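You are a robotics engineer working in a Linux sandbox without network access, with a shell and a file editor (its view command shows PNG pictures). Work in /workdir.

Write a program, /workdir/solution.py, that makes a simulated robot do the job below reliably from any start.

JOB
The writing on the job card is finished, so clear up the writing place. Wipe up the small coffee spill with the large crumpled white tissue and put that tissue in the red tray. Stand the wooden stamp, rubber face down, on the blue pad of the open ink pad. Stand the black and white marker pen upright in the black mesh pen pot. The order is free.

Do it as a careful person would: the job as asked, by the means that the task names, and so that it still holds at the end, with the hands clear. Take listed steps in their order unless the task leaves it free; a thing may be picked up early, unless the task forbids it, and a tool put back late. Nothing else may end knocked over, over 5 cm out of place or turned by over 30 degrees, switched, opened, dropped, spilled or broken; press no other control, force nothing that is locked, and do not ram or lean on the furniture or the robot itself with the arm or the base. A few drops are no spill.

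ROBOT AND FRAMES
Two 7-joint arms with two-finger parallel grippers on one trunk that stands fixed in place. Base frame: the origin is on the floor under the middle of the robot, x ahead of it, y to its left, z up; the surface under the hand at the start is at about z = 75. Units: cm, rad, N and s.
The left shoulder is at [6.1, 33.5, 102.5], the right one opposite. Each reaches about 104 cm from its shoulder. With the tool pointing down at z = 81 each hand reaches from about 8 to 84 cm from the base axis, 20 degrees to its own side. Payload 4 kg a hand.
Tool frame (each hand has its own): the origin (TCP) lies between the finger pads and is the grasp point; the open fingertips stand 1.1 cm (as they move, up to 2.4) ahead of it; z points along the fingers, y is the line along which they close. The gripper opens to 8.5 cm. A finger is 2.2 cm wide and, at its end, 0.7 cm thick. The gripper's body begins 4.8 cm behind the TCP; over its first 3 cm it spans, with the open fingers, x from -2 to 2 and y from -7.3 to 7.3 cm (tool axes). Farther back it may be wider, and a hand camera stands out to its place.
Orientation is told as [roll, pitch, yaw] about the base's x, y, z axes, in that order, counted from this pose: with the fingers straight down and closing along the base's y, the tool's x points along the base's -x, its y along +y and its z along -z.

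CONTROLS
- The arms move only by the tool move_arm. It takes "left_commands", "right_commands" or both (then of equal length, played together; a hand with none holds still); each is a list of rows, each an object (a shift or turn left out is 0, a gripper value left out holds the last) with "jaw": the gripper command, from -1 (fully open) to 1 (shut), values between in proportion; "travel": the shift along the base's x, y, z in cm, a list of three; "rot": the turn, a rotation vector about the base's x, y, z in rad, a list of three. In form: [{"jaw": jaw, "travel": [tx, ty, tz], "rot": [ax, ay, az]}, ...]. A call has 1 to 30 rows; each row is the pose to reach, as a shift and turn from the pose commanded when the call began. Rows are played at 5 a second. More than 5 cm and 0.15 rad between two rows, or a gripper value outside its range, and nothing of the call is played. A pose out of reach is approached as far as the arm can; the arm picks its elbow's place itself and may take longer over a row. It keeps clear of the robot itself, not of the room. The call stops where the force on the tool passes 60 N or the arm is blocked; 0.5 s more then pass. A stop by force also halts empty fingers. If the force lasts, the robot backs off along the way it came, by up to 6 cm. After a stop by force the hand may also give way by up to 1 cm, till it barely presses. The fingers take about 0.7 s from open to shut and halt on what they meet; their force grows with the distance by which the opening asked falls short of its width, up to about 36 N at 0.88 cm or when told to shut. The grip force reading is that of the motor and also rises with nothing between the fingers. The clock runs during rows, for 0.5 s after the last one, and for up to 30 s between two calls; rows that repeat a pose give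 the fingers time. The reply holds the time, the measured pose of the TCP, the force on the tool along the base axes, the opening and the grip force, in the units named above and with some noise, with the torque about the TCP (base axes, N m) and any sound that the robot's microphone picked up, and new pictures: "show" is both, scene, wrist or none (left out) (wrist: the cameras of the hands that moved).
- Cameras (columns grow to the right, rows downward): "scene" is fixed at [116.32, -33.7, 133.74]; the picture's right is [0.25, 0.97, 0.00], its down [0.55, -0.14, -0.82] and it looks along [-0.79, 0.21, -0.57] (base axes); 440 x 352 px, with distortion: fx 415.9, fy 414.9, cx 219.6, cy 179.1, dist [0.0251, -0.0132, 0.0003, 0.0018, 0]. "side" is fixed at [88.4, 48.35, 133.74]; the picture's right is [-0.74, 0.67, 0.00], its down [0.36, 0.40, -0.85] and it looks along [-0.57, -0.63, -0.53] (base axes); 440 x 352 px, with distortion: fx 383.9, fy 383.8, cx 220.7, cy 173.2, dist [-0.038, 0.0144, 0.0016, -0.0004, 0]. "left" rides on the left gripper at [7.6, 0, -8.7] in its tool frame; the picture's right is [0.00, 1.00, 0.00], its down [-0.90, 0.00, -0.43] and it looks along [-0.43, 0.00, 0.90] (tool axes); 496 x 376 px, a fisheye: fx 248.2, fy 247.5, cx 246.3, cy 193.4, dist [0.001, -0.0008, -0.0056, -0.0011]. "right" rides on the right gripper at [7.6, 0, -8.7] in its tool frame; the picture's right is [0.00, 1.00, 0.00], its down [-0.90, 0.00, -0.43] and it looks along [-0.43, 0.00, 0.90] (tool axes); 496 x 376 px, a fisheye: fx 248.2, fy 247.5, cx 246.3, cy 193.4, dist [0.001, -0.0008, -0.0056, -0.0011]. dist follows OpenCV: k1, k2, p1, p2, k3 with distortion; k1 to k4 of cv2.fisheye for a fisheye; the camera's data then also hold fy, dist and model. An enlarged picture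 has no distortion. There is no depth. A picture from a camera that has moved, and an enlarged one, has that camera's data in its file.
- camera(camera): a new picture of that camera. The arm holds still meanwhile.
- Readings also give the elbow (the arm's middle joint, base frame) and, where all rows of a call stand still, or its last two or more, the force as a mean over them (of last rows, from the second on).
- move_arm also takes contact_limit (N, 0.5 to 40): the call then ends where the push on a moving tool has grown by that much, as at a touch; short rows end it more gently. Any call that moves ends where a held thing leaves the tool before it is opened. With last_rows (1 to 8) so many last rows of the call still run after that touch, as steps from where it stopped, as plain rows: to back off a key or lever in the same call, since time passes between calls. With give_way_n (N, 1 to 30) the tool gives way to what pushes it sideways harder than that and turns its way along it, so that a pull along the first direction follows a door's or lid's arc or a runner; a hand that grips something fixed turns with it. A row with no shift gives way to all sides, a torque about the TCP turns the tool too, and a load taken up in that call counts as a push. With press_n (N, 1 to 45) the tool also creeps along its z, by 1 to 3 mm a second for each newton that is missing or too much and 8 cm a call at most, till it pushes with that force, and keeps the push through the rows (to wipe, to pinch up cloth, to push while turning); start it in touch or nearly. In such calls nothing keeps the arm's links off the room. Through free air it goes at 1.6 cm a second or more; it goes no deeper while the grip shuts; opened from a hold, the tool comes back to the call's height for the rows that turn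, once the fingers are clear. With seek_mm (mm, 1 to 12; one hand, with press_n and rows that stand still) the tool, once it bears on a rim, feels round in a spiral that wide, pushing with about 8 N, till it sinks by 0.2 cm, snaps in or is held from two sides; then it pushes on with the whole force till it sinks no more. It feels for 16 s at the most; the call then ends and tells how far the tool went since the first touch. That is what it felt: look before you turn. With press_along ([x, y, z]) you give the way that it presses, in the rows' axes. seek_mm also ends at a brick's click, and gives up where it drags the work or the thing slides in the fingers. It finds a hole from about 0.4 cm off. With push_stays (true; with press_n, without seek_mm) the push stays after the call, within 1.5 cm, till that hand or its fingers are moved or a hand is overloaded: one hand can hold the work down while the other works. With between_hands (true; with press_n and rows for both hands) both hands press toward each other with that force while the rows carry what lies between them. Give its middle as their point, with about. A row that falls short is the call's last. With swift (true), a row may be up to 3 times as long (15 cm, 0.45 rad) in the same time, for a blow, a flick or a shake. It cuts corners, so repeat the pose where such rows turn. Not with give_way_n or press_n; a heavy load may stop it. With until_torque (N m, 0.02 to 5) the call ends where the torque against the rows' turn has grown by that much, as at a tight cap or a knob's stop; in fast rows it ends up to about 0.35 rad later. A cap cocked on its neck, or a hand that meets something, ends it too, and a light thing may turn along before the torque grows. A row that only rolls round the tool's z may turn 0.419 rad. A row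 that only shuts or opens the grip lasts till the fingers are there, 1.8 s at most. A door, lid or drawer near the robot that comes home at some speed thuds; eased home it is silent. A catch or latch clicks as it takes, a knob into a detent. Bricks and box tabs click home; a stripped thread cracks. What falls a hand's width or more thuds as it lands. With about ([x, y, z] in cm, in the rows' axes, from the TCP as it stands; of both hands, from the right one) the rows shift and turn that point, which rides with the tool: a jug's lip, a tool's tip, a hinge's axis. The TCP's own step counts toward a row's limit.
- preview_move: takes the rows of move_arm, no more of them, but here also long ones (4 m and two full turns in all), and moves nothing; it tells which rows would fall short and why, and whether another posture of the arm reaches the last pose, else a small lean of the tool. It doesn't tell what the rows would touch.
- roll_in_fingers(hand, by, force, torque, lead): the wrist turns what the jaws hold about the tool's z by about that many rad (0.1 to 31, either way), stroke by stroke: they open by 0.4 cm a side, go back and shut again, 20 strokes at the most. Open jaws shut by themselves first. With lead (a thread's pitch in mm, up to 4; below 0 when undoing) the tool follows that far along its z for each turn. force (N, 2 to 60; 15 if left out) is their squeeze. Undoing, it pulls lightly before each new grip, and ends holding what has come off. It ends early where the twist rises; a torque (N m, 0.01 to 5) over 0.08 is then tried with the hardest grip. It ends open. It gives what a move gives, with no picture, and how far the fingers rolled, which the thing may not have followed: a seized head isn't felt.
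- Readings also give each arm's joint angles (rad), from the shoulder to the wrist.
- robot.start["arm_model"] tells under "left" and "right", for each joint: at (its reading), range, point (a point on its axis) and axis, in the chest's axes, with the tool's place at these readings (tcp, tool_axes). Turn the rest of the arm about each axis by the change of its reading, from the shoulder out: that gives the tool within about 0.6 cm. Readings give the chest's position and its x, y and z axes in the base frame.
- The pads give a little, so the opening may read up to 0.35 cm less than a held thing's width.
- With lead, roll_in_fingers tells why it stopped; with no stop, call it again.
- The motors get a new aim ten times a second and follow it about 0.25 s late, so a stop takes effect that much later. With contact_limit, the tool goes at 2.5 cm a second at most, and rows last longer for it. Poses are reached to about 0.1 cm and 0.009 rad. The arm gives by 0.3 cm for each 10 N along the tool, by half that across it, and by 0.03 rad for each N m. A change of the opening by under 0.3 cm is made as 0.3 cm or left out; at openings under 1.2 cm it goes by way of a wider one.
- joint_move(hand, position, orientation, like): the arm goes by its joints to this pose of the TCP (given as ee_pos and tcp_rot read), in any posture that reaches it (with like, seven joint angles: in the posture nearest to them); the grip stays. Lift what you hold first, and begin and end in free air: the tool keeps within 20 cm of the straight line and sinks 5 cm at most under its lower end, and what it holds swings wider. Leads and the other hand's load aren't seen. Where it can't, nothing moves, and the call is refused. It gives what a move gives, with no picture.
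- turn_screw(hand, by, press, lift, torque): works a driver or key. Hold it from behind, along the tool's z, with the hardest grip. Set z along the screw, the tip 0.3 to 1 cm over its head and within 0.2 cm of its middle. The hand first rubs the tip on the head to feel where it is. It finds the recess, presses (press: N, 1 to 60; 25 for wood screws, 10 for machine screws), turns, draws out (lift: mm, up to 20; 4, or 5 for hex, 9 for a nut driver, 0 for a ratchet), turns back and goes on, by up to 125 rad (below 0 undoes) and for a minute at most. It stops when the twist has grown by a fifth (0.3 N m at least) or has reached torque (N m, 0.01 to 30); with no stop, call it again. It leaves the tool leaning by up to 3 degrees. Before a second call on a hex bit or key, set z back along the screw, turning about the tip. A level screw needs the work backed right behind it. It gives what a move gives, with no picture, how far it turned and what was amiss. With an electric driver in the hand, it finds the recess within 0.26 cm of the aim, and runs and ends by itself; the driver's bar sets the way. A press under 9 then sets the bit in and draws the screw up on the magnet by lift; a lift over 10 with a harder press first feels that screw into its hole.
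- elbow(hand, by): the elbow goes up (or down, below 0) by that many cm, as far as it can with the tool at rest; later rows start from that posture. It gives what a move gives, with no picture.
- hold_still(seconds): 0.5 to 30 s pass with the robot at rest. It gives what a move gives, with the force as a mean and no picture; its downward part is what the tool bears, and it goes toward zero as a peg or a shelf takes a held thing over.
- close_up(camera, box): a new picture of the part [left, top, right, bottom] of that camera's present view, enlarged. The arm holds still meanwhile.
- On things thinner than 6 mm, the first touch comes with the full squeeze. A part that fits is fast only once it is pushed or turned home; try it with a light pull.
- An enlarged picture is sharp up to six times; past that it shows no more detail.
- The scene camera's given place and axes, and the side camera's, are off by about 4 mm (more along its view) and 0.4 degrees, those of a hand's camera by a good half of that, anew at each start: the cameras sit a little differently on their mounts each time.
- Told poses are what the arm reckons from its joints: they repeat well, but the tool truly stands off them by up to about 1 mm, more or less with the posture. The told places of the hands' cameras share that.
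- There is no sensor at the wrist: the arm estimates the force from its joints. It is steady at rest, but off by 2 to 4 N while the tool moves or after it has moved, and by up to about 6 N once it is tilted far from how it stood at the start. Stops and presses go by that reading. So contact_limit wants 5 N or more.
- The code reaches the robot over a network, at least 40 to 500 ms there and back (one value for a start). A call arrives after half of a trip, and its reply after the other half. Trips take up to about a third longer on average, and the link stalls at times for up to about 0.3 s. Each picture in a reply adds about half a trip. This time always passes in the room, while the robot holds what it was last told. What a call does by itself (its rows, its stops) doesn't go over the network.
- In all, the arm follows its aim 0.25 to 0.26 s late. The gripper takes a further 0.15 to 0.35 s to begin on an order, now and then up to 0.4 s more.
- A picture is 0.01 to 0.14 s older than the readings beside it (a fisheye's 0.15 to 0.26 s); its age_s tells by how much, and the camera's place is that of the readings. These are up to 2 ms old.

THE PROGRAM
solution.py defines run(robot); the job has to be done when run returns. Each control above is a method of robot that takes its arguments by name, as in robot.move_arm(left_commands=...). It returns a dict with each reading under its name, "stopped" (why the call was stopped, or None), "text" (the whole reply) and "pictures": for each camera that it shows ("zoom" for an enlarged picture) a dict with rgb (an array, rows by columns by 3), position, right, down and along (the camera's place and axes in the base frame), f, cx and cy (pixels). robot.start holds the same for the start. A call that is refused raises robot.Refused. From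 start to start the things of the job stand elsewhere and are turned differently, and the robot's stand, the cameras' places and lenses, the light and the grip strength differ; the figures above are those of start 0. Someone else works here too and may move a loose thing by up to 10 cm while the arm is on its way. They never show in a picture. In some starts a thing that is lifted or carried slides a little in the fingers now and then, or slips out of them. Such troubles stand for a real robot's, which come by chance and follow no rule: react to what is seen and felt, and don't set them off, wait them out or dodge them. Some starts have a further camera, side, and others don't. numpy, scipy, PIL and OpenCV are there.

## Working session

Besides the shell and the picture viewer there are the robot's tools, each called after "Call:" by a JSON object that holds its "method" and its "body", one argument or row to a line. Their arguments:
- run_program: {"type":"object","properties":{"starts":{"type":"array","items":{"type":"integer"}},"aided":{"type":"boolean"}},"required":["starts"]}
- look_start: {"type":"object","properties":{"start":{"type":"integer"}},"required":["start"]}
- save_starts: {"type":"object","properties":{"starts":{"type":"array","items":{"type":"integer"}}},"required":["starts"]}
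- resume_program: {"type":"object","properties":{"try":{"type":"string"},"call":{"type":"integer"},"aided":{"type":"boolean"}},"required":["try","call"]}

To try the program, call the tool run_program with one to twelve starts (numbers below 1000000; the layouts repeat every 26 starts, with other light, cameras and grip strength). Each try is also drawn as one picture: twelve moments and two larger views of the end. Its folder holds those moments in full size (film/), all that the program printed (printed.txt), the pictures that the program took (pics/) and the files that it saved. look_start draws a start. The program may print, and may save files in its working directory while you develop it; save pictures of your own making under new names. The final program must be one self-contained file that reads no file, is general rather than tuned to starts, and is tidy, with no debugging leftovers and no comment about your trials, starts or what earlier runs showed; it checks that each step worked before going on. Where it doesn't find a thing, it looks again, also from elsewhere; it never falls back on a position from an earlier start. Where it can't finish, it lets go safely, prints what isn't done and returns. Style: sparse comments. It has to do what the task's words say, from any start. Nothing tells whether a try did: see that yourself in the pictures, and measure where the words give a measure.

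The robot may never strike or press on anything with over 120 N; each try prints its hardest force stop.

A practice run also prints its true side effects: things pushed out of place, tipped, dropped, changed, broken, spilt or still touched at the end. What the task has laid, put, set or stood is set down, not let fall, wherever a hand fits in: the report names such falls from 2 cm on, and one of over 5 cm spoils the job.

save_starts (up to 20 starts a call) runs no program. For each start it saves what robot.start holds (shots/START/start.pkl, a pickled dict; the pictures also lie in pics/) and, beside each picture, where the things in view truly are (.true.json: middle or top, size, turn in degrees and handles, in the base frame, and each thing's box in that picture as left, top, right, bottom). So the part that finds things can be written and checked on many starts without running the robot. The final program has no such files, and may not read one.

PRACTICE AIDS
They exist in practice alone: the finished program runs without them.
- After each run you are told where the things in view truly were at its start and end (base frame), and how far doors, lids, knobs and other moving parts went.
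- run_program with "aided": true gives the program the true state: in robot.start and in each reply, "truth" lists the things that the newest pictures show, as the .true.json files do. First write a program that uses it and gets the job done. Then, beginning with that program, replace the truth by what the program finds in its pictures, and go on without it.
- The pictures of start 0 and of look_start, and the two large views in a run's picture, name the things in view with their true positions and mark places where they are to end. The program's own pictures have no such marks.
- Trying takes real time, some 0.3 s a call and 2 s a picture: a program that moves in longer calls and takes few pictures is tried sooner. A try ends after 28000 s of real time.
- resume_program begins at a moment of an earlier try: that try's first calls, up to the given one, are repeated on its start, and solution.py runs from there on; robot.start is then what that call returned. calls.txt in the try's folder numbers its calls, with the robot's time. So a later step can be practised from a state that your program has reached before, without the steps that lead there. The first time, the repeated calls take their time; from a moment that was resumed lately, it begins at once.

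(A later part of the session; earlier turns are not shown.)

```bash
cd /workdir/dev; cat p2.py
```

```text
def held_stamp(view, knob, attitude):
    """Refines the pose of the stamp in the fingers; returns knob, attitude and the fit."""
    tool = axes(view.pose)
    outline = Outline(view, knob - 3 * attitude[:, 2], ignore=view.maps["dark"] > 0.5)

    def placed(p):
        swing = Rotation.from_rotvec(p[3] * tool[:, 1]).as_matrix()
        return knob + tool @ p[:3], swing @ attitude @ turn(p[4])

    def fit(p):
        return outline.overlap(*placed(p)) - 0.01 * (p[0] ** 2 + 10 * p[1] ** 2 + p[2] ** 2) - 0.15 * min(abs(p[3]), 0.2)
    firsts = [np.array([0, 0, slide, swing, 0.0]) for slide in (0, 0.8) for swing in np.radians(np.arange(-60, 61, 10))]
    p, score = max((climb(fit, first, (0.3, 0.15, 0.4, 0.1, 0.15)) for first in sorted(firsts, key=fit)[-2:]), key=lambda r: r[1])
    return (*placed(p), score)


def held_marker(view, grip, free, cap_out):
    """The marker's angle from the tool's z toward its x and its free end (tool frame), from where its
    colours change. `grip` is the gripped point and `free` the length that was left ahead of it."""
    tool = axes(view.pose)
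    eye = (view.camera["position"] - view.pose[:3]) @ tool
    bearings = np.radians(np.arange(-62, 18, 0.1))
    rays = eye * [1, 0, 1] + 14 * np.stack([np.sin(bearings), 0 * bearings, np.cos(bearings)], -1)
    strip = rays[:, None] + np.linspace(-0.45, 0.45, 7)[:, None] * [0, 1, 0]
    profile = np.log(np.median(view.sample(view.rgb, view.pose[:3] + strip @ tool.T)[0], 1))
    total = np.r_[np.zeros((1, 3)), np.cumsum(profile, 0)]
    edges = np.cumsum(np.maximum(0, np.abs(ndimage.gaussian_filter1d(profile, 3, 0, order=1)).max(1) - 0.015))
    angle, ahead, aside = (a.ravel() for a in np.meshgrid(np.radians(np.arange(-30, 66, 1.0)),
                                                          free + np.arange(-2.5, 2.6, 0.1), np.arange(-0.6, 0.7, 0.15)))
    along, normal = np.stack([np.sin(angle), np.cos(angle)], -1), np.stack([np.cos(angle), -np.sin(angle)], -1)
    end = grip[[0, 2]] + ahead[:, None] * along + aside[:, None] * normal

    def index(back):
        ray = end - back * along + 0.85 * normal - eye[[0, 2]]
        return np.clip((np.arctan2(ray[:, 0], ray[:, 1]) - bearings[0]) / (bearings[1] - bearings[0]), 14, len(bearings) - 15).astype(int)

    def mean(a, b):
        a, b = np.minimum(a, b), np.maximum(a, b) + 1
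        return (total[b] - total[a]) / (b - a)[:, None]

    def rise(i):
        return (mean(i + 1, i + 4) - mean(i - 4, i - 1) + mean(i + 1, i + 12) - mean(i - 12, i - 1)) / 2
    outer, inner = (MARKER_CAP, MARKER_PLUG) if cap_out else (MARKER_PLUG, MARKER_CAP)
    tip, first, second = index(0), index(outer), index(MARKER_LENGTH - inner)
    score = (np.clip(-rise(first)[:, 1], -1, 1.2) + 0.7 * np.clip(rise(second)[:, 1], -1, 1.2)
             + 0.7 * np.clip(rise(tip).max(1), -1, 1.0) + 0.5 * np.clip((mean(first, second) - mean(tip, first))[:, 1], -1, 1.2)
             - np.maximum(0, edges[tip - 9] - edges[first + 9]) - 0.6 * aside ** 2 - 0.03 * (ahead - free) ** 2)
    best = score.argmax()
    return float(angle[best]), np.array([end[best, 0], 0, end[best, 1]]), float(score[best])


def stain_left(view, centre):
    """Area, middle and seen share of what is darker and browner than the table round `centre`."""
    grid = Grid.around(centre, 7, 0.1)
    rgb, seen = view.sample(view.rgb, grid.points(TABLE))
    blur = lambda image, sigma: cv2.GaussianBlur(image.astype(np.float32), (0, 0), sigma / grid.step)
    distance = np.hypot(grid.x - centre[0], grid.y - centre[1])
    others = np.maximum.reduce([view.sample(view.maps[name], grid.points(TABLE))[0] for name in ("red", "blue", "pale")])
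    seen &= cv2.dilate((others > 0.5).astype(np.uint8), grid.disc(0.5)) == 0
    brown = blur(np.log(rgb[..., 1] / rgb[..., 2]), 0.15)
    if not seen.any():
        return 0.0, centre, 0.0
    brown -= np.median(brown[seen])
    stain = seen & (distance < 4.5) & (brown > 0.05)
    middle = np.average(grid.points(TABLE)[stain], 0, brown[stain]) if stain.any() else centre
    return float(stain.sum() * grid.step ** 2), middle, float(seen[distance < 3].mean())


# ---------------------------------------------------------------- room for the hand

class Room:
    """Obstacles: whatever no camera has seen through to the bare table counts as taken."""

    def __init__(self):
        self.grid = Grid((8, 96, -88, 52), 1.0)
        self.levels = np.arange(TABLE + 0.5, TABLE + 40)
        self.cells = np.stack([self.grid.points(z) for z in self.levels], 2)
        self.solid = self.cells[..., 2] < TABLE + 28
        self.distance = None

    def carve(self, view):
        bare = cv2.erode((view.maps["table"] > 0.5).astype(np.uint8) & view.clear, np.ones((5, 5), np.uint8), borderValue=0)
        u, v = np.round(view.project(self.cells[self.solid])).T
        u, v = np.clip(u, 0, bare.shape[1] - 1).astype(int), np.clip(v, 0, bare.shape[0] - 1).astype(int)
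        self.solid[self.solid] = bare[v, u] == 0
        self.solid = np.logical_and.accumulate(self.solid, 2)
        self.distance = None

    def forget(self, point, radius):
        self.solid[np.hypot(self.grid.x - point[0], self.grid.y - point[1]) < radius] = False
        self.distance = None

    def near_edge(self):
        return int(np.argmax((~self.solid[..., 0]).sum(1) > 25))

    def gaps(self, points):
        if self.distance is None:
            solid = self.solid.copy()
            solid[:self.near_edge() + 4] = False
            self.distance = ndimage.distance_transform_edt(~solid)
        return ndimage.map_coordinates(self.distance, (points - self.cells[0, 0, 0]).T, order=1, mode="nearest")


def hand_spheres(width, fingers):
    """The hand as spheres (x, y, z, radius) in the tool frame."""
    spheres = [(0, 0, -7, 3.3), (0, 0, -11, 4.4), (0, 0, -16, 4.8), (0, 0, -22, 4.8), (0, 0, -30, 5.5),
               (8.2, 0, -10, 2.7), (-5, 0, -10.5, 3.0)]
    for side in (-1, 1):
        spheres += [(6, 2 * side, -16, 3.3), (0, side * (width / 4 + 3.2), -6.3, 2.2)]
        if fingers:
            spheres += [(0, side * (width / 2 + 1.3), -3, 1.8), (0, side * (width / 2 + 0.4), finger_reach(width) - 1.1, 1.2)]
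    return np.array(spheres, float)


# ---------------------------------------------------------------- the arm

class Setback(Exception):
    """A step went wrong; the task it belongs to can be begun again."""


class OutOfReach(Setback):
    pass


def between(start, poses, stride, swing):
    path = []
    for pose in poses:
        change = pose - start
        count = max(1, int(np.ceil(max(np.linalg.norm(change[:3]) / stride, np.hypot(*change[3:]) / swing))))
        path += [start + change * (k + 1) / count for k in range(count)]
        start = pose
    return path


class Arm:
    def __init__(self, robot, side):
        self.robot, self.side = robot, side
        self.pose = np.zeros(5)
        self.reply = robot.start
        self.pose = self.aim = self._measured()
        chest = np.array(robot.start["chest position"])
        model = robot.start["arm_model"][side]
        joints = np.array(model["point"])
        self.shoulder = chest + joints[1]
        self.span = np.linalg.norm(joints[3] - joints[1]) + np.linalg.norm(joints[5] - joints[3])
        self.hand_length = np.linalg.norm(model["tcp"] - joints[5])

    def _measured(self):
        _, pitch, yaw = self.reply[self.side + "_tcp_rot"]
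        return np.r_[self.reply[self.side + "_ee_pos"], self.pose[3] + wrap(yaw - self.pose[3]), pitch]

    @property
    def width(self):
        return self.reply[self.side + "_gripper_width"]

    @property
    def force(self):
        return np.array(self.reply[self.side + "_contact_force"])

    def strain(self, pose):
        """A cost that grows as the elbow or the wrist's roll nears the end of its range."""
        x, y, z = pose[:3] - self.hand_length * axes(pose)[:, 2] - self.shoulder
        stretch = np.sqrt(x * x + y * y + z * z) / self.span
        roll = pose[3] + 2.5 - 0.8 * np.arctan2(y, x)
        return (max(0, stretch - 0.92) / 0.015) ** 2 + (max(0, 0.45 - stretch) / 0.025) ** 2 + (max(0, abs(roll) - 2.3) / 0.15) ** 2

    def _rows(self, path, width=None):
        if np.linalg.norm(self.aim[:3] - self.pose[:3]) < 0.4 and np.abs(self.aim[3:] - self.pose[3:]).max() < 0.02:
            place, tool = self.aim[:3], axes(self.aim)
        else:
            place, tool = self.pose[:3], Rotation.from_euler("xyz", self.reply[self.side + "_tcp_rot"]).as_matrix() @ DOWN
        rows, last = [], np.zeros(3)
        for pose in path:
            vector = Rotation.from_matrix(axes(pose) @ tool.T).as_rotvec()
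            other = vector * (1 - 2 * np.pi / max(np.linalg.norm(vector), 1e-6))
            last = min(vector, other, key=lambda v: np.linalg.norm(v - last))
            rows.append({"travel": (pose[:3] - place).tolist(), "rot": last.tolist()})
            if width is not None:
                rows[-1]["jaw"] = float(np.clip(1 - width / 4.25, -1, 1))
        return {self.side + "_commands": rows}

    def can_reach(self, poses):
        try:
            reply = self.robot.preview_move(**self._rows(between(self.pose, poses, 30, 0.7)))
        except self.robot.Refused:
            return False
        return "fall short" not in reply["text"]

    def play(self, path, width=None, **options):
        """Plays poses as rows; returns why the arm stopped early, if it did."""
        for first in range(0, len(path), 30):
            rows = path[first:first + 30]
            last = first + 30 >= len(path)
            extra = {key: value for key, value in options.items() if last or key != "show"}
            try:
                self.reply = self.robot.move_arm(**self._rows(rows, width), **extra)
            except self.robot.Refused as refusal:
                raise Setback(f"a move was refused: {refusal}") from None
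            self.pose = rows[-1]
            self.pose = self._measured()
            self.aim = self.pose if self.reply["stopped"] else rows[-1]
            if self.reply["stopped"]:
                return self.reply["stopped"]
        return None

    def move(self, *poses, stride=4.0, width=None, look=False):
        """A move through free air; with look, returns the hand camera's view at its end."""
        path = between(self.pose, poses, stride, 0.033 * max(stride, 3))
        stopped = self.play(path + path[-1:] * 2 * look, width, **({"show": "wrist"} if look else {}))
        if stopped:
            raise Setback(stopped)
        error = self.pose - poses[-1]
        if np.linalg.norm(error[:3]) > 1.5 or np.abs(error[3:]).max() > 0.12:
            raise OutOfReach("the arm fell short of its aim")
        return self._view(self.reply) if look else None

    def take_posture(self, pose, joints):
        """Goes to a pose in the posture nearest to these joint angles."""
        try:
            self.reply = self.robot.joint_move(hand=self.side, position=pose[:3].tolist(), orientation=[0.0, pose[4], pose[3]], like=joints)
        except self.robot.Refused as refusal:
            raise Setback(f"a move was refused: {refusal}") from None
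        self.pose = pose
        self.pose = self.aim = self._measured()

    def feel(self, goal, stride=0.5, limit=6):
        """Moves toward the goal till something is touched; returns the distance left."""
        for _ in range(3):
            resting = self.force
            stopped = self.play(between(self.pose, [goal], stride, 0.1), contact_limit=limit)
            left = float(np.linalg.norm(self.pose[:3] - goal[:3]))
            if stopped and "force" not in stopped:
                raise Setback(stopped)
            if not stopped or left < 0.3:
                break
            stopped = self.play(between(self.pose, [self.pose + (goal - self.pose) * min(1, 0.5 / left)], 0.17, 0.1), contact_limit=limit)
            if stopped or np.linalg.norm(self.force - resting) > limit:
                break
        return float(np.linalg.norm(self.pose[:3] - goal[:3]))

    def grip(self, width):
        self.play([self.aim] * 5, width)
        if self.reply[self.side + "_gripper_force"] < 5 and abs(self.width - width) > 0.5:
            self.play([self.aim] * 3, width)
        return self.width

    def look(self):
        self.reply = {**self.reply, **self.robot.camera(camera=self.side)}
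        return self._view(self.reply)

    def _view(self, reply):
        return View(reply["pictures"][self.side], self.pose, self.width)
```

```bash
cd /workdir/dev; cat p3.py; cat wrap.py build.sh lg.sh rp.py
```

```text
# ---------------------------------------------------------------- the job

YAWS = np.radians(np.arange(-270, 61, 15))
STATIONS = np.array([[42, -40, 114, -0.3, 0], [56, -14, 112, 0, 0], [38, 4, 114, 0, 0],
                     [30, -18, 110, -0.6, 0], [60, -42, 112, -0.6, 0], [48, -20, 114, -1.6, 0], [50, 6, 110, 0.3, -0.25]])
ELBOW_OUT = [-0.9, 0.6, -1.4, 1.4, 0.6, 1.6, 2.2]
BODIES = {"stamp": [(x, y, 1.2, 1.5) for x in (-2, 0, 2) for y in (-0.7, 0.7)] + [(0, 0, 3.6, 1.3), (0, 0, STAMP_KNOB, 1.9)],
          "marker": [(0, 0, z, 1.15) for z in np.arange(0.6, MARKER_LENGTH, 1.0)],
          "tissue": [(x, 0, 1.4, 2.2) for x in (-4, -2, 0, 2, 4)]}
HELD_WIDTHS = {"stamp": (1.2, 3.8), "marker": (1.2, 2.3), "tissue": (0.08, 3.0)}
STANDOFFS = {"stamp": (6, 4), "marker": (-4, POT_RIM - POT_FLOOR + 2.5), "tissue": (7, 7)}
MARKER_FREE, MARKER_GRIP = 10.9, np.array([-0.6, 0.0, 1.9])


@dataclass
class Hold:
    """A way to hold a thing: the pose it is taken at, and its foot and axes in the tool frame."""
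    name: str
    pose: np.ndarray
    foot: np.ndarray
    attitude: np.ndarray
    awkward: float = 0.0
    cap_out: bool = True

    @classmethod
    def of(cls, name, pose, foot, attitude, **more):
        tool = axes(pose).T
        return cls(name, pose, tool @ (foot - pose[:3]), tool @ attitude, **more)

    def spheres(self):
        body = np.array(BODIES[self.name], float)
        return np.c_[self.foot + body[:, :3] @ self.attitude.T, body[:, 3]]

    def standing(self, target):
        """Hand poses that stand the thing on the target, each with its awkwardness. All but the marker lie along it."""
        pitch = np.arctan2(self.attitude[0, 2], -self.attitude[2, 2])
        length = turn(0, pitch) @ DOWN @ self.attitude[:, 0]
        aligned = wrap(target.yaw - np.arctan2(length[1], length[0]), np.pi) - np.pi * np.arange(3)
        liberties = (0, -0.25, 0.25) if self.name == "tissue" else (0,)
        return [(15 * abs(lean) + 20 * abs(twist) + 0.4 * abs(yaw - self.pose[3]), pose_at(target.at, yaw + twist, pitch + lean, self.foot))
                for yaw in (YAWS if self.name == "marker" else aligned) for lean in liberties for twist in liberties]


def both_ways(yaw):
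    return wrap(yaw) - np.array([0, 2 * np.pi])


def stamp_holds(stamp):
    attitude = turn(stamp.yaw) @ STAMP_RESTS[stamp.lying][0]
    foot = stamp.at - STAMP_KNOB * attitude[:, 2]
    if stamp.lying:
        grips = [(yaw, pitch) for pitch in np.radians([45, 35, -20, -30]) for yaw in both_ways(stamp.yaw + np.pi * (pitch > 0))]
        return [Hold.of("stamp", pose_at(stamp.at, yaw, pitch, (-0.2 * np.sign(pitch), 0, 1.2)), foot, attitude,
                        awkward=3 * abs(pitch - np.pi / 4)) for yaw, pitch in grips]
    return [Hold.of("stamp", pose_at(stamp.at, yaw, pitch, (0, 0, 0.1)), foot, attitude, awkward=20 * abs(pitch) + 0.3 * abs(yaw + 0.6))
            for yaw in YAWS for pitch in np.radians([0, -14, 14, -26, 26])]


def marker_holds(marker):
    """Slanted grips near either end, so that pitching the hand stands the marker up."""
    holds = []
    for cap_out in (True, False):
        outward = marker.yaw + np.pi * (not cap_out)
        foot = marker.at + MARKER_LENGTH / 2 * heading(outward)
        holds += [Hold.of("marker", pose_at(foot - MARKER_FREE * heading(outward), yaw, pitch, MARKER_GRIP), foot,
                          turn(outward, -np.pi / 2), awkward=12 * (np.pi / 4 - pitch), cap_out=cap_out)
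                  for yaw in both_ways(outward + np.pi) for pitch in np.radians([45, 35, 25])]
    return holds


def tissue_holds(tissue):
    foot = tissue.at - 1.4 * UP
    along = wrap(tissue.yaw, np.pi) - np.pi * np.arange(2)
    return [Hold.of("tissue", pose_at(foot + 3.1 * UP, yaw + twist), foot, turn(tissue.yaw), awkward=8 * abs(twist) + 0.3 * abs(yaw))
            for yaw in along for twist in (0, -0.3, 0.3)]


def within(thing, size, points, margin=0.0):
    return bool((np.abs(thing.local(points))[..., :2] < np.array(size) / 2 - margin).all())


class Job:
    def __init__(self, robot):
        self.robot = robot
        self.arm = Arm(robot, "right")
        self.room = Room()
        self.things = {}
        self.hold = None
        self.wiped = False

    # Seeing

    def find(self, name, views, near=None):
        if name == "stamp":
            return find_stamp(views, near, self.ground)
        if name == "tissue":
            return find_tissue(views, near, self.things.get("card"))
        return {"pad": find_pad, "pot": find_pot, "tray": find_tray, "card": find_card,
                "marker": find_marker, "spill": find_spill}[name](views, near)

    def ground(self, point):
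        pad = self.things.get("pad")
        return PAD_TOP if pad and within(pad, PAD_SIZE, point, -1) else TABLE

    def prepare(self):
        """Parks the left arm and surveys the table."""
        start, left = self.robot.start, Arm(self.robot, "left")
        views = [View(start["pictures"][arm.side], arm.pose, arm.width) for arm in (left, self.arm)]
        for view in views + [View(start["pictures"][name]) for name in ("scene", "side") if name in start["pictures"]]:
            self.room.carve(view)
        with suppress(OutOfReach):
            left.move(np.r_[left.pose[:2], 112, 0, 0], np.array([38, 52, 112, 0.9, 0]))
        self.unwind()
        for station in STATIONS[:3]:
            with suppress(OutOfReach):
                views.append(self.travel(station))
        for name in ("pad", "pot", "tray", "card", "stamp", "marker", "tissue", "spill"):
            self.things[name] = self.find(name, views[2:])
        for x, y, radius, _ in self.posts():
            self.room.forget((x, y), radius + 3)

    def search(self, name):
        """Looks where the thing was last seen, then all over the table."""
        last, views = self.things.pop(name, None), []
        if last:
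            self.things[name] = self.find(name, [self.past_load(self.travel(self.vantage(last.at, 2, 27)))], last.at)
        for station in STATIONS:
            if self.things.get(name):
                break
            with suppress(OutOfReach):
                views.append(self.past_load(self.travel(station)))
            if len(views) > 1:
                self.things[name] = self.find(name, views[-2:])
        if not self.things.get(name):
            raise Setback(f"the {name} is not to be seen")
        return self.things[name]

    def known(self, name):
        return self.things.get(name) or self.search(name)

    def vantage(self, point, beyond, height):
        """A pose to look at a place from, the TCP that far beyond it and above the table."""
        poses = [pose_at([*point[:2], TABLE], yaw, pitch, (beyond, 0, height)) for yaw in YAWS for pitch in (0, -0.2, 0.2)]
        return min(poses, key=lambda pose: self.cost(pose, True) + abs(pose[3] - self.arm.pose[3]) + 15 * abs(pose[4]))

    def past_load(self, view):
        if self.hold:
            view.hide(self.hold.spheres())
        return view

    # Moving

    def posts(self):
        """The tall loose things, as x, y, radius and top."""
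        pot, stamp = self.things.get("pot"), self.things.get("stamp")
        posts = [(*pot.at[:2], POT_RADIUS + 0.3, POT_RIM), (*pot.at[:2], 2.5, POT_FLOOR + MARKER_LENGTH)] if pot else []
        if stamp and not stamp.lying:
            posts.append((*stamp.at[:2], 1.8, stamp.at[2] + STAMP_HEIGHT - STAMP_KNOB))
        return posts

    def cost(self, pose, passing=False):
        """How cramped the hand is at a pose. Fingers and load count only in passing, and then get more room."""
        spheres = hand_spheres(self.arm.width if passing else 5.0, passing)
        if passing and self.hold:
            spheres = np.r_[spheres, self.hold.spheres()]
        centres = pose[:3] + spheres[:, :3] @ axes(pose).T
        gaps = np.minimum(self.room.gaps(centres) + 0.5, centres[:, 2] - TABLE)
        for x, y, radius, top in self.posts():
            beside = np.hypot(centres[:, 0] - x, centres[:, 1] - y) - radius - 5 * passing
            gaps = np.minimum(gaps, np.hypot(np.maximum(beside, 0), np.maximum(centres[:, 2] - top, 0)))
        return float((np.maximum(0, 3 - gaps + spheres[:, 3]) ** 2).sum() + self.arm.strain(pose))

    def travel(self, goal, width=None):
        """Goes to a pose by the lowest free way and returns the view from there."""
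        start = self.arm.pose

        def route(level):
            return [np.r_[pose[:2], max(level, pose[2]), pose[3:]] for pose in (start, goal)]

        def cost(level):
            first, second = route(level)
            return 0.3 * level + sum(self.cost(pose, True) for pose in between(first, [second], 4, 0.25))
        if apart(start, goal) < 3 and np.abs(goal - start)[3:].max() < 0.3:
            way = []
        else:
            way = route(min(np.arange(min(start[2], goal[2]), TABLE + 40, 2.0), key=cost))
        view = self.arm.move(*way, goal, stride=3.0 if self.hold else 4.5, width=width, look=True)
        self.room.carve(view)
        return view

    def rise(self, height, stride=2.0):
        self.arm.move(shifted(self.arm.pose, height * UP), stride=stride)

    def unwind(self):
        """Rises and takes the posture that all moves are planned from."""
        with suppress(OutOfReach):
            self.arm.move(np.r_[self.arm.pose[:2], 110, self.arm.pose[3:]])
        self.arm.take_posture(STATIONS[0], ELBOW_OUT)

    def first_in_reach(self, options):
        """Of options (cost, choice, poses), the cheapest choice whose poses the arm reaches."""
        for _, choice, poses in sorted(options, key=lambda option: option[0])[:16]:
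            if self.arm.can_reach(poses):
                return choice
        raise OutOfReach("no pose for the next step is in reach")

    def places(self, hold, target):
        """The options for setting a thing down: first the pose to look from, last the pose to let go at."""
        beyond, above = STANDOFFS[hold.name]
        options = []
        for awkward, pose in hold.standing(target):
            over = shifted(pose, above * UP)
            standoff = shifted(over, beyond * heading(pose[3]))
            options.append((awkward + self.cost(pose) + self.cost(standoff), pose, [standoff, over, pose]))
        return sorted(options, key=lambda option: option[0])

    def choose_hold(self, holds, target):
        cost = lambda hold: hold.awkward + self.cost(hold.pose) + self.arm.strain(shifted(hold.pose, 11 * UP))
        return self.first_in_reach([(cost(hold) + more, hold, [shifted(hold.pose, up * UP) for up in (11, 0, 11)] + poses)
                                    for hold in sorted(holds, key=cost)[:40] for more, _, poses in self.places(hold, target)[:4]])

    # Taking and setting down

    def take(self, name, holds_of, target, opening):
        """Nears a thing by stages, starting over when it has moved, then grips and lifts it."""
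        for _ in range(5):
            target_place, thing = self.known(target), self.known(name)
            self.things[name] = None
            hold = self.choose_hold(holds_of(thing), target_place)
            self.things[name] = thing
            for height in (11, 4.5):
                seen = self.find(name, [self.travel(shifted(hold.pose, height * UP), opening)], self.things[name].at)
                if not seen:
                    self.search(name)
                    break
                self.things[name], planned = seen, hold.pose
                hold = min(holds_of(seen), key=lambda other: np.abs(other.pose - planned)[3:].sum())
                if apart(hold.pose, planned) > 2 or np.abs(hold.pose - planned)[3:].max() > 0.3:
                    break
            else:
                break
        else:
            raise Setback(f"the {name} could not be pinned down")
        self.arm.move(np.r_[hold.pose[:2], self.arm.pose[2], hold.pose[3:]], stride=1.5)
        if self.arm.feel(hold.pose) > 0.5:
            raise Setback(f"the hand met something on its way to the {name}")
        self.arm.grip(0)
        self.hold = hold
        self.check_hold()
        self.rise(3, 1.0)
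        self.check_hold()
        self.things[name] = None

    def check_hold(self):
        low, high = HELD_WIDTHS[self.hold.name]
        if not low < self.arm.width < high:
            raise Setback(f"the {self.hold.name} is not in the fingers")

    def measure_hold(self, view):
        """Follows a stamp or marker that has slid in the fingers."""
        self.check_hold()
        hold, place, tool = self.hold, view.pose[:3], axes(view.pose)
        if hold.name == "stamp":
            knob = hold.foot + STAMP_KNOB * hold.attitude[:, 2]
            knob, attitude, score = held_stamp(view, place + tool @ knob, tool @ hold.attitude)
            if score > 0.6:
                hold.foot, hold.attitude = tool.T @ (knob - STAMP_KNOB * attitude[:, 2] - place), tool.T @ attitude
        elif hold.name == "marker":
            angle, tip, score = held_marker(view, MARKER_GRIP, MARKER_FREE, hold.cap_out)
            if score > 1.5:
                hold.foot, hold.attitude = tip, turn(0, np.pi + angle)

    def bring(self, target):
        """Carries the load to beside the target, looks at both and moves over it; returns the pose that sets it down."""
        beyond, above = STANDOFFS[self.hold.name]
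        for _ in range(5):
            planned = self.first_in_reach(self.places(self.hold, self.known(target)))
            view = self.travel(shifted(planned, beyond * heading(planned[3]) + above * UP))
            self.measure_hold(view)
            seen = self.find(target, [self.past_load(view)], self.things[target].at)
            if not seen:
                self.search(target)
                continue
            self.things[target] = seen
            place = min((pose for _, pose in self.hold.standing(seen)), key=lambda pose: np.abs(pose - planned)[3:].sum())
            if apart(place, planned) < 2.5 and np.abs(place - planned)[3:].max() < 0.13:
                self.arm.move(shifted(place, above * UP), stride=2.0)
                return place
        raise Setback(f"the {target} could not be pinned down")

    def set_down(self, place, opening):
        """Lowers the load till it stands, lets go and draws back."""
        slack = 2.5
        left = self.arm.feel(shifted(place, -slack * UP), limit=5)
        self.check_hold()
        if left > slack + 1.5:
            self.rise(3)
            raise Setback(f"the {self.hold.name} met something on its way down")
        self.let_go(opening)

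    def let_go(self, opening):
        self.arm.grip(opening)
        self.hold = None
        self.arm.move(shifted(self.arm.pose, -7 * axes(self.arm.pose)[:, 2]), stride=1.2)

    def recover(self, setback):
        """After a setback: up and away, and open if the load is gone."""
        self.arm.play([self.arm.pose] * 2)
        if self.hold and not HELD_WIDTHS[self.hold.name][0] < self.arm.width < HELD_WIDTHS[self.hold.name][1]:
            name, self.hold = self.hold.name, None
            self.things[name] = Thing(np.r_[self.arm.pose[:2], TABLE])
            self.arm.grip(5.0)
            self.rise(6)
            self.search(name)
        elif isinstance(setback, OutOfReach):
            self.unwind()
        elif self.arm.pose[2] < TABLE + 20:
            self.rise(5)

    def put_back(self):
        """Sets the load down where it was taken."""
        self.travel(shifted(self.hold.pose, 6 * UP))
        self.arm.feel(shifted(self.hold.pose, -0.5 * UP))
        self.let_go(6.0)

    # The stamp

    def place_stamp(self):
        if not self.hold:
            self.take("stamp", stamp_holds, "pad", 7.0)
        self.set_down(self.bring("pad"), 7.0)
        self.things["stamp"] = Thing(self.things["pad"].at + STAMP_KNOB * UP)

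    def stamp_is_on_pad(self):
        view = self.travel(self.vantage(self.known("pad").at, 3, 20))
        view.maps["blue"] = np.maximum(view.maps["blue"], cv2.dilate(view.maps["wood"], np.ones((5, 5))))
        pad = self.things["pad"] = self.find("pad", [view], self.things["pad"].at) or self.things["pad"]
        stamp = self.things["stamp"] = self.find("stamp", [view], pad.at)
        if not stamp or stamp.lying:
            return False
        return within(pad, PAD_SIZE, stamp.at + box_corners((-3, 3), (-1.6, 1.6), (0,)) @ turn(stamp.yaw).T, -0.2)

    # The marker

    def place_marker(self):
        if not self.hold:
            self.take("marker", marker_holds, "pot", 4.2)
        self.set_down(self.bring("pot"), 4.0)

    def marker_is_in_pot(self):
        view = self.travel(self.vantage(self.known("pot").at, 0, 26))
        pot = self.things["pot"] = self.find("pot", [view], self.things["pot"].at) or self.things["pot"]
        grid = Grid.around(pot.at, 3.4, 0.1)
        inside = np.hypot(grid.x - pot.at[0], grid.y - pot.at[1]) < 3.4
        return (plan_view([view], "pale", grid, POT_RIM, 0) * inside).sum() * grid.step ** 2 > 1.5

    # The spill and the tissue

    def wipe_and_bin(self):
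        if not self.wiped:
            self.known("spill")
        if not self.hold:
            self.take("tissue", tissue_holds, "tray" if self.wiped else "spill", 6.0)
        if not self.wiped:
            self.wipe()
        place = self.bring("tray")
        self.arm.feel(shifted(place, 0.3 * UP))
        self.let_go(3.5)
        self.things["tissue"] = Thing(self.things["tray"].at + 1.4 * UP)

    def wipe(self):
        """Rubs till two looks in a row show the table clean."""
        spill = self.things["spill"]
        aim, clean = spill.at, 0
        yaw = min(YAWS, key=lambda yaw: abs(yaw - self.arm.pose[3]) + sum(
            self.cost(np.r_[spill.at + beyond * heading(yaw) + 2.6 * UP, yaw, 0]) for beyond in (-3, 3)))
        along, across = heading(yaw), heading(yaw + np.pi / 2)
        for _ in range(8):
            touch = np.r_[aim + 2.2 * UP, yaw, 0]
            self.travel(shifted(touch, 4 * UP))
            self.check_hold()
            self.arm.feel(touch, 0.4, 5)
            centre = shifted(self.arm.pose, -0.1 * UP)
            phase = np.linspace(0, 2 * np.pi, 31)[1:, None]
            for pattern in (3 * np.sin(3 * phase) * along + 1.2 * np.sin(phase) * across,
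                            2 * np.sin(phase / 2) ** 0.3 * (np.cos(3 * phase) * along + np.sin(3 * phase) * across)):
                stopped = self.arm.play([shifted(centre, shift) for shift in pattern])
                if stopped:
                    raise Setback(stopped)
            self.hold.foot = axes(centre).T @ ((TABLE - centre[2]) * UP)
            self.rise(3, 1.0)
            side = min((across, -across), key=lambda way: self.cost(shifted(centre, 8 * way + 11 * UP), True))
            view = self.past_load(self.travel(np.r_[spill.at + 8 * side + 14 * UP, yaw, 0]))
            area, aim, seen = stain_left(view, spill.at)
            clean = clean + 1 if area < 0.3 and seen > 0.7 else 0
            if clean:
                aim = spill.at
            if clean == 2:
                self.wiped = True
                return
        raise Setback("the spill does not come off")

    def tissue_is_in_tray(self):
        if not self.wiped:
            return False
        view = self.travel(self.vantage(self.known("tray").at, 2, 18))
        tray = self.things["tray"] = self.find("tray", [view], self.things["tray"].at) or self.things["tray"]
        tissue = self.things["tissue"] = self.find("tissue", [view], tray.at)
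        if not tissue:
            return False
        ends = tissue.at + np.outer([-0.5, 0.5], tissue.size[0] * heading(tissue.yaw))
        return within(tray, TRAY_SIZE, tissue.at, 2) and within(tray, TRAY_SIZE, ends)

    # The whole

    def attempt(self, work, is_done):
        for _ in range(6):
            try:
                work()
                if is_done():
                    return True
            except Setback as setback:
                print("Setback:", setback)
                with suppress(Setback):
                    self.recover(setback)
        if self.hold:
            try:
                self.put_back()
            except Setback:
                self.let_go(6.0)
        return False

    def marker_first(self):
        """Whether the stamp would be more in the way of the marker's grip on its pad than where it is."""
        stamp, pad, marker = (self.things.get(name) for name in ("stamp", "pad", "marker"))
        if not (stamp and pad and marker):
            return False
        costs = []
        for self.things["stamp"] in (Thing(pad.at + STAMP_KNOB * UP), stamp):
            costs.append(min(hold.awkward + self.cost(hold.pose) for hold in marker_holds(marker)))
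        return costs[0] > costs[1] + 0.5

    def run(self):
        self.prepare()
        tasks = [("the stamp is not on the ink pad", self.place_stamp, self.stamp_is_on_pad),
                 ("the marker is not in the pen pot", self.place_marker, self.marker_is_in_pot)]
        if self.marker_first():
            tasks.reverse()
        tasks.append(("the tissue is not in the tray", self.wipe_and_bin, self.tissue_is_in_tray))
        undone = [lack for lack, work, is_done in tasks if not self.attempt(work, is_done)]
        return undone + ["the spill is not wiped up"] * (not self.wiped)


def run(robot):
    undone = Job(robot).run()
    print("Not done: " + "; ".join(undone) if undone else "The writing place is cleared.")


# ================= dev wrapper
import pickle, time, traceback
LOG = []
NAMES = {'pad': ('ink pad', 'top'), 'tray': ('red reject tray', 'centre'), 'pot': ('pen pot', 'centre'), 'marker': ('marker pen', 'centre'),
         'tissue': ('large crumpled tissue', 'centre'), 'stamp': ('rubber stamp', 'centre')}
STATE = {'truth': [], 'clock': 0, 'seen': {}}
def truth_of(name):
    if name not in NAMES: return None
    n, k = NAMES[name]
    for t in STATE['truth']:
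        if t['name'] == n and k in t: return t
def say(*a):
    with open('log.txt', 'a') as f: _print(f"[{STATE['clock']:.0f}|{STATE.get('n',0)}]", *a, file=f)
_print = print
def print(*a):
    say('PRINT', *a); _print(*[str(x)[:70] for x in a])
def fmt(v, d=1): return '(' + ','.join(f'{x:.{d}f}' for x in v) + ')'
class Proxy:
    def __init__(s, robot):
        s._r = robot; s.start = robot.start; s.Refused = robot.Refused
        STATE['truth'] = robot.start.get('truth', [])
    def __getattr__(s, name):
        f = getattr(s._r, name)
        def call(**kw):
            STATE['n'] = STATE.get('n', 0) + 1
            r = f(**kw)
            STATE['clock'] = r.get('clock', STATE['clock'])
            if r.get('truth'):
                STATE['truth'] = r['truth']
                for nm in NAMES:
                    t = truth_of(nm)
                    if t:
                        c = np.array(t[NAMES[nm][1]]); o = STATE['seen'].get(nm)
                        held = STATE.get('job') and STATE['job'].hold and STATE['job'].hold.name == nm
                        if o is not None and not held and apart(c, o) > 1: say('  TRUTH moved', nm, fmt(o), '->', fmt(c), 'tilt', t.get('tilt'), 'tcp', r.get('right_ee_pos'))
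                        STATE['seen'][nm] = None if held else c
            if name == 'move_arm' and r['stopped'] and 'as was asked' not in r['stopped']: say('  stop:', r['stopped'][:80], r['right_ee_pos'], r['right_contact_force'], r['right_gripper_width'])
            if name in ('move_arm', 'joint_move'):
                with open('moves.txt', 'a') as g: _print(STATE['n'], r['clock'], len(kw.get('right_commands', [])), r['right_ee_pos'], r['right_tcp_rot'], r['right_joint angles'], r['right_elbow'], r['right_contact_force'], r['right_gripper_width'], r['right_gripper_force'], '|', ' / '.join(l for l in r['text'].split('\n') if not l.startswith(('left_', 'right_', 'chest', 'clock', 'truth')))[:300], file=g)
            if name == 'preview_move' and 'fall short' in r['text']: say('  preview:', r['text'].split('(', 1)[1][:60])
            return r
        return call
def patch():
    oview = Arm._view
    def _view(s, reply):
        j = STATE.get('job')
        LOG.append(dict(position=reply['pictures'][s.side]['position'], pose=s.pose, width=s.width, truth=STATE['truth'], n=STATE.get('n'),
                        hold=None if not (j and j.hold) else dict(j.hold.__dict__)))
        return oview(s, reply)
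    Arm._view = _view
    ofind = Job.find
    def find(s, name, views, near=None):
        r = ofind(s, name, views, near); t = truth_of(name)
        e = ''
        if r and t:
            e = 'err ' + fmt(r.at[:2] - np.array(t[NAMES[name][1]])[:2]) + (f" {wrap(np.degrees(r.yaw) - t['yaw'], 180):.0f}d" if 'yaw' in t and name != 'pot' else '')
        say('find', name, r and f'{fmt(r.at)} y{np.degrees(r.yaw):.0f} s{r.score:.2f} {r.lying} {fmt(r.size) if r.size[0] else ""}', e)
        return r
    Job.find = find
    ofirst = Job.first_in_reach
    def first(s, options):
        o = ofirst(s, options); c = min((x for x in options if x[1] is o), key=lambda x: x[0])
        say('plan', f'{c[0]:.1f}', *[fmt(p[:3], 0) + fmt(np.degrees(p[3:]), 0) for p in ([c[2][1], c[2][-1]] if len(c[2]) > 3 else c[2][-1:])]); return o
    Job.first_in_reach = first
    omeasure = Job.measure_hold
    def measure(s, view):
        omeasure(s, view); h = s.hold; R = axes(view.pose); t = truth_of(h.name)
        say('held', h.name, 'w', s.arm.width, 'foot', fmt(view.pose[:3] + R @ h.foot), f'tilt {np.degrees(np.arccos((R @ h.attitude)[2, 2])):.0f}',
            t and f"T {t['centre']} tilt {t.get('tilt')} foot {t.get('foot_top_z')}")
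    Job.measure_hold = measure
    for nm in ('stamp_is_on_pad', 'marker_is_in_pot', 'tissue_is_in_tray', 'marker_first'):
        def make(f, nm):
            def g(s):
                r = f(s); t = truth_of(nm.split('_')[0]); say('CHECK', nm, r, t and {k: t[k] for k in ('centre', 'tilt', 'yaw', 'corners') if k in t}); return r
            return g
        setattr(Job, nm, make(getattr(Job, nm), nm))
    ogrip = Arm.grip
    def grip(s, w):
        r = ogrip(s, w); say('grip', w, '->', r, 'at', fmt(s.pose[:3], 2)); return r
    Arm.grip = grip
    global stain_left
    ostain = stain_left
    def stain_left(view, centre):
        r = ostain(view, centre); say('stain', f'{r[0]:.2f}', fmt(r[1]), f'{r[2]:.2f}'); return r
    oinit = Job.__init__
    def init(s, robot):
        oinit(s, robot); STATE['job'] = s
    Job.__init__ = init
_run = run
def run(robot):
    patch()
    if 'tissue' in SKIP:
        Job.wipe_and_bin = lambda s: None
        Job.tissue_is_in_tray = lambda s: True
    if 'rigid' in SKIP:
        Job.place_stamp = Job.place_marker = lambda s: None
        Job.stamp_is_on_pad = Job.marker_is_in_pot = lambda s: True
    try:
        _run(Proxy(robot))
    except Exception:
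        say(traceback.format_exc()); _print('CRASH')
    pickle.dump(dict(log=LOG, solid=np.packbits(STATE['job'].room.solid), shape=STATE['job'].room.solid.shape), open('log.pkl', 'wb'))
#!/bin/bash
# build.sh final | dev [skip...]
cd /workdir/dev
cat p1.py p2.py p3.py > full.py
if [ "$1" = final ]; then cp full.py ../solution.py; else { cat full.py; echo "SKIP='${*:2}'"; cat wrap.py; } > ../solution.py; fi
python3 -m pyflakes full.py 2>/dev/null; python3 -c "import ast;ast.parse(open('../solution.py').read())"; wc -l full.py
#!/bin/bash
for d in /workdir/runs/$1*; do echo "== $(basename $d) previews failed: $(grep -c preview: $d/log.txt)"; grep -v preview: $d/log.txt | grep -vE "${2:-find .*err \(-?0\.[0-5],-?0\.[0-5]\)|\|[0-9]\] find [a-z]* \(|marker_first False|plan [0-9]\.|grip [0-9]}" | cut -c1-130 | head -${3:-40}; done
import glob,json,pickle,sys
exec(open('/workdir/dev/p1.py').read()+open('/workdir/dev/p2.py').read()+open('/workdir/dev/p3.py').read())
from sheet import sheet
def load(f):
    c=json.load(open(f[:-4]+'.json')); c={k:(np.array(v) if isinstance(v,list) else v) for k,v in c.items()}
    c['rgb']=cv2.imread(f)[:,:,::-1].copy(); return c
def rundir(r): return r if str(r).startswith('/') else glob.glob(f'/workdir/runs/{int(r):03d}_*')[0] if isinstance(r,int) else '/workdir/runs/%03d_start%s'%(int(r.split('_')[0]),r.split('_')[1])
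def views(r):
    d=rundir(r); L=pickle.load(open(d+'/log.pkl','rb'))['log']; out=[]
    fs=sorted(glob.glob(d+'/pics/*_right.png'))[1:]; k=0
    for e in L:
        while k<len(fs) and np.linalg.norm(np.array(json.load(open(fs[k][:-4]+'.json'))['position'])-e['position'])>0.03: k+=1
        if k>=len(fs): break
        v=View(load(fs[k]),e['pose'],e['width']); v.log=e; v.n=e['n']; v.file=fs[k]; out.append(v); k+=1
    return out
def startviews(r):
    d=rundir(r); out=[]
    for n in ('left','right','scene','side'):
        f=d+f'/pics/000_{n}.png'
        if not glob.glob(f): continue
        c=load(f)
        out.append(View(c,np.r_[c['position']+[7.58,0,-8.73],0,0],8.5) if n in('left','right') else View(c))
    return out
def bgr(v): return np.ascontiguousarray(v.camera['rgb'][:,:,::-1])
def tr(v,name,key='centre'):
    for t in v.log['truth']:
        if t['name']==name and key in t: return t
def heightmap(room):
    h=room.solid.sum(2); im=cv2.applyColorMap((h*9).clip(0,255).astype(np.uint8),cv2.COLORMAP_JET)
    return cv2.resize(im,None,fx=5,fy=5,interpolation=cv2.INTER_NEAREST)

def allruns(first=9): return [d for d in sorted(glob.glob('/workdir/runs/*')) if int(d.split('/')[-1][:3])>=first and glob.glob(d+'/log.pkl')]
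```

```bash
cd /workdir/runs/014_start3; ls; ls pics film; cut -c1-200 calls.txt | sed -n 1,70p | cut -c1-150; sed -n 1,200p moves.txt | awk '{print $1,$2,$3,$4,$5,$6,$7,$8,$9,"F",$20,$21,$22,$23,$24}' | sed -n 8,60p
```

```text
calls.txt
film
film.png
log.pkl
log.txt
moves.txt
pics
printed.txt
solution.py
film:
00_0s.png
01_35s.png
02_56s.png
03_69s.png
04_90s.png
05_112s.png
06_134s.png
07_173s.png
08_211s.png
09_237s.png
10_284s.png
11_323s.png

pics:
000_left.json
000_left.png
000_right.json
000_right.png
000_scene.json
000_scene.png
000_side.json
000_side.png
005_right.json
005_right.png
006_right.json
006_right.png
007_right.json
007_right.png
010_right.json
010_right.png
012_right.json
012_right.png
018_right.json
018_right.png
026_right.json
026_right.png
027_right.json
027_right.png
035_right.json
035_right.png
036_right.json
036_right.png
045_right.json
045_right.png
053_right.json
053_right.png
054_right.json
054_right.png
061_right.json
061_right.png
063_right.json
063_right.png
065_right.json
065_right.png
068_right.json
068_right.png
070_right.json
070_right.png
073_right.json
073_right.png
077_right.json
077_right.png
080_right.json
080_right.png
082_right.json
082_right.png
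085_right.json
085_right.png
087_right.json
087_right.png
092_right.json
092_right.png
094_right.json
094_right.png
097_right.json
097_right.png
099_right.json
099_right.png
102_right.json
102_right.png
106_right.json
106_right.png
109_right.json
109_right.png
111_right.json
111_right.png
113_right.json
113_right.png
116_right.json
116_right.png
120_right.json
120_right.png
123_right.json
123_right.png
125_right.json
125_right.png
127_right.json
127_right.png
130_right.json
130_right.png
133_right.json
133_right.png
1 4.2 s move_arm
2 5.0 s move_arm
3 20.2 s joint_move
4 21.4 s move_arm
5 24.3 s move_arm
6 27.0 s move_arm
7 28.9 s preview_move
8 34.7 s move_arm
9 36.3 s move_arm
10 37.2 s move_arm
11 39.7 s move_arm
12 42.1 s move_arm
13 43.2 s move_arm
14 46.9 s move_arm
15 49.8 s move_arm
16 56.4 s move_arm
17 62.9 s move_arm
18 64.1 s move_arm
19 66.3 s move_arm
20 68.6 s move_arm
21 71.4 s move_arm
22 78.0 s move_arm
23 84.5 s move_arm
24 85.7 s move_arm
25 87.9 s move_arm
26 90.2 s move_arm
27 92.8 s move_arm
28 99.4 s move_arm
29 105.6 s move_arm
30 106.5 s move_arm
31 107.9 s move_arm
32 109.1 s move_arm
33 111.9 s move_arm
34 118.5 s move_arm
35 125.0 s move_arm
36 126.3 s move_arm
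37 128.6 s move_arm
38 130.8 s move_arm
39 134.0 s move_arm
40 140.5 s move_arm
41 147.1 s move_arm
42 148.2 s move_arm
43 150.5 s move_arm
44 150.7 s preview_move
45 154.1 s move_arm
46 154.4 s preview_move
47 160.2 s move_arm
48 160.6 s preview_move
49 166.4 s move_arm
50 166.7 s preview_move
51 172.5 s move_arm
52 172.8 s preview_move
53 178.6 s move_arm
54 179.8 s move_arm
55 180.9 s move_arm
56 181.0 s preview_move
57 186.4 s move_arm
58 186.7 s preview_move
59 192.5 s move_arm
60 192.8 s preview_move
61 198.6 s move_arm
62 198.9 s preview_move
63 204.7 s move_arm
64 205.0 s preview_move
65 210.8 s move_arm
66 212.0 s move_arm
67 213.2 s move_arm
68 213.3 s preview_move
69 218.7 s move_arm
70 219.0 s preview_move
9 36.3 4 [60.31, 2.88, 82.64] [0.004, -0.002, 2.932] F [-0.7, 1.7, -0.9] 6.05 0.1
10 37.2 1 [60.59, 2.83, 82.67] [0.003, -0.002, 2.946] F [0.0, 1.6, -0.6] 6.05 0.0
11 39.7 10 [60.52, 2.83, 78.11] [0.003, -0.002, 2.946] F [-1.1, 2.1, 0.0] 6.01 0.0
12 42.1 5 [60.53, 2.84, 78.12] [0.003, -0.002, 2.946] F [-1.2, 2.1, 0.0] 0.21 23.5
13 43.2 3 [60.55, 2.87, 81.16] [0.003, -0.002, 2.946] F [0.5, 1.6, -1.0] 0.21 23.8
14 46.9 15 [68.17, -9.71, 81.19] [-0.002, -0.004, 2.094] F [-0.8, 2.8, -1.2] 0.21 24.2
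15 49.8 10 [68.2, -9.68, 77.45] [-0.002, -0.004, 2.094] F [-1.8, 2.7, 0.0] 0.21 24.1
16 56.4 30 [68.14, -7.28, 77.47] [-0.019, -0.028, 2.105] F [8.5, 29.8, -3.9] 0.21 23.7
17 62.9 30 [68.26, -11.7, 77.43] [0.012, 0.018, 2.082] F [0.8, 5.6, 4.5] 0.21 24.2
18 64.1 3 [68.28, -12.12, 80.17] [0.007, 0.023, 2.082] F [-1.0, 1.6, -1.3] 0.21 24.0
19 66.3 8 [61.21, -13.68, 89.02] [0.002, 0.002, 2.091] F [-0.3, 0.3, -0.6] 0.21 23.5
20 68.6 8 [68.05, -9.21, 81.21] [0.0, 0.002, 2.091] F [0.0, 2.4, -1.2] 0.21 24.0
21 71.4 11 [68.09, -9.18, 77.42] [0.0, 0.0, 2.091] F [-1.3, 1.1, 2.5] 0.21 23.4
22 78.0 30 [68.14, -9.33, 77.41] [0.0, 0.005, 2.089] F [0.4, 0.6, 2.2] 0.21 23.6
23 84.5 30 [67.97, -8.9, 77.41] [0.0, -0.001, 2.093] F [-0.2, 4.0, 1.4] 0.21 24.1
24 85.7 3 [67.93, -8.89, 80.35] [0.002, 0.002, 2.091] F [0.0, 0.7, -1.2] 0.21 23.5
25 87.9 8 [61.21, -13.64, 89.03] [0.002, 0.002, 2.091] F [-1.0, 1.8, -2.3] 0.21 23.7
26 90.2 8 [68.16, -9.66, 81.19] [0.002, 0.002, 2.091] F [-2.4, 2.4, -1.7] 0.21 23.8
27 92.8 10 [68.22, -9.69, 77.4] [0.0, 0.0, 2.091] F [-2.5, 1.8, 1.7] 0.21 23.9
28 99.4 30 [68.26, -9.81, 77.44] [0.0, 0.005, 2.091] F [1.9, 0.2, 2.6] 0.21 23.7
29 105.6 30 [68.37, -10.48, 77.41] [0.019, 0.002, 2.086] F [0.3, 1.5, -0.2] 0.21 23.8
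30 106.5 2 [68.35, -10.35, 77.42] [0.019, 0.0, 2.088] F [0.9, 1.8, -1.4] 0.21 23.8
31 107.9 3 [68.31, -10.23, 82.5] [0.019, 0.002, 2.088] F [-0.5, 2.7, -1.4] 0.21 23.9
32 109.1 3 [68.21, -9.61, 81.24] [0.019, 0.002, 2.096] F [-0.8, 3.0, -0.9] 0.21 23.7
33 111.9 11 [68.15, -9.53, 77.4] [0.017, 0.002, 2.096] F [-1.7, 1.6, 1.2] 0.21 23.8
34 118.5 30 [68.29, -9.65, 77.44] [0.017, 0.005, 2.094] F [2.1, -1.1, 2.3] 0.21 23.8
35 125.0 30 [68.09, -9.16, 77.4] [0.017, -0.002, 2.098] F [0.6, 5.6, 2.1] 0.21 23.1
36 126.3 3 [68.06, -9.0, 80.42] [0.019, 0.001, 2.096] F [-0.3, 1.6, -0.4] 0.21 23.7
37 128.6 8 [61.22, -13.59, 89.05] [0.019, 0.001, 2.096] F [0.8, 1.4, -1.1] 0.21 23.9
38 130.8 8 [68.15, -9.59, 81.24] [0.019, 0.001, 2.096] F [-1.5, 2.2, -1.4] 0.21 23.9
39 134.0 11 [68.19, -9.53, 77.42] [0.019, 0.001, 2.096] F [-0.4, 1.7, 1.4] 0.21 23.8
40 140.5 30 [68.26, -9.74, 77.42] [0.017, 0.002, 2.095] F [2.2, 0.8, 1.8] 0.21 23.7
41 147.1 30 [68.13, -9.33, 77.44] [0.016, -0.002, 2.098] F [0.5, 4.8, 1.4] 0.21 23.5
42 148.2 3 [68.08, -9.35, 80.44] [0.019, 0.002, 2.096] F [-0.5, 1.2, -2.3] 0.21 23.9
43 150.5 8 [61.27, -13.72, 88.97] [0.019, 0.002, 2.096] F [1.0, 2.1, -0.7] 0.21 23.2
45 154.1 14 [61.29, -35.12, 84.59] [0.019, -0.251, 1.347] F [-1.2, 3.0, -0.8] 0.21 23.7
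47 160.2 26 [53.17, -40.37, 84.62] [0.019, -0.251, 2.911] F [-0.8, 1.9, -0.2] 0.21 23.7
49 166.4 26 [61.09, -35.47, 84.64] [0.019, -0.253, 1.348] F [-0.9, 2.0, -0.3] 0.21 23.6
51 172.5 26 [53.26, -40.56, 84.72] [0.023, -0.251, 2.887] F [-1.3, 0.6, -1.1] 0.21 23.0
53 178.6 26 [61.14, -35.53, 84.62] [0.021, -0.253, 1.374] F [0.6, 2.3, -0.9] 0.21 23.5
54 179.8 2 [61.15, -35.53, 84.64] [0.021, -0.253, 1.374] F [0.6, 2.3, -0.9] 0.21 23.8
55 180.9 3 [61.13, -35.49, 89.64] [0.021, -0.251, 1.374] F [0.0, 1.5, -1.4] 0.21 24.0
57 186.4 24 [53.12, -40.87, 84.66] [0.019, -0.252, 2.911] F [-0.8, 2.4, -0.8] 0.21 23.8
59 192.5 26 [60.99, -35.51, 84.63] [0.021, -0.251, 1.372] F [-0.3, 2.1, -1.1] 0.21 24.1
61 198.6 26 [53.12, -40.82, 84.64] [0.023, -0.248, 2.913] F [0.0, 1.7, -1.4] 0.21 23.8
63 204.7 26 [60.91, -35.5, 84.62] [0.021, -0.255, 1.394] F [0.3, 2.8, 0.7] 0.21 24.2
65 210.8 26 [53.18, -40.73, 84.65] [0.021, -0.25, 2.915] F [-0.9, 1.9, -0.2] 0.21 24.2
66 212.0 2 [53.18, -40.73, 84.66] [0.021, -0.252, 2.915] F [-0.9, 1.9, -0.2] 0.21 24.0
67 213.2 3 [53.21, -40.71, 89.63] [0.019, -0.252, 2.915] F [-1.4, 0.7, -1.6] 0.21 24.1
69 218.7 24 [61.12, -35.57, 84.66] [0.02, -0.256, 1.373] F [-0.4, 2.1, -1.5] 0.21 23.4
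71 224.7 26 [53.23, -40.74, 84.65] [0.017, -0.251, 2.915] F [-0.4, 1.4, 0.3] 0.21 24.0
73 230.9 26 [61.07, -35.56, 84.66] [0.019, -0.257, 1.372] F [0.3, 1.6, -0.4] 0.21 23.6
75 237.1 26 [53.18, -40.9, 84.67] [0.017, -0.253, 2.941] F [-1.0, 2.7, -1.7] 0.21 24.1
```

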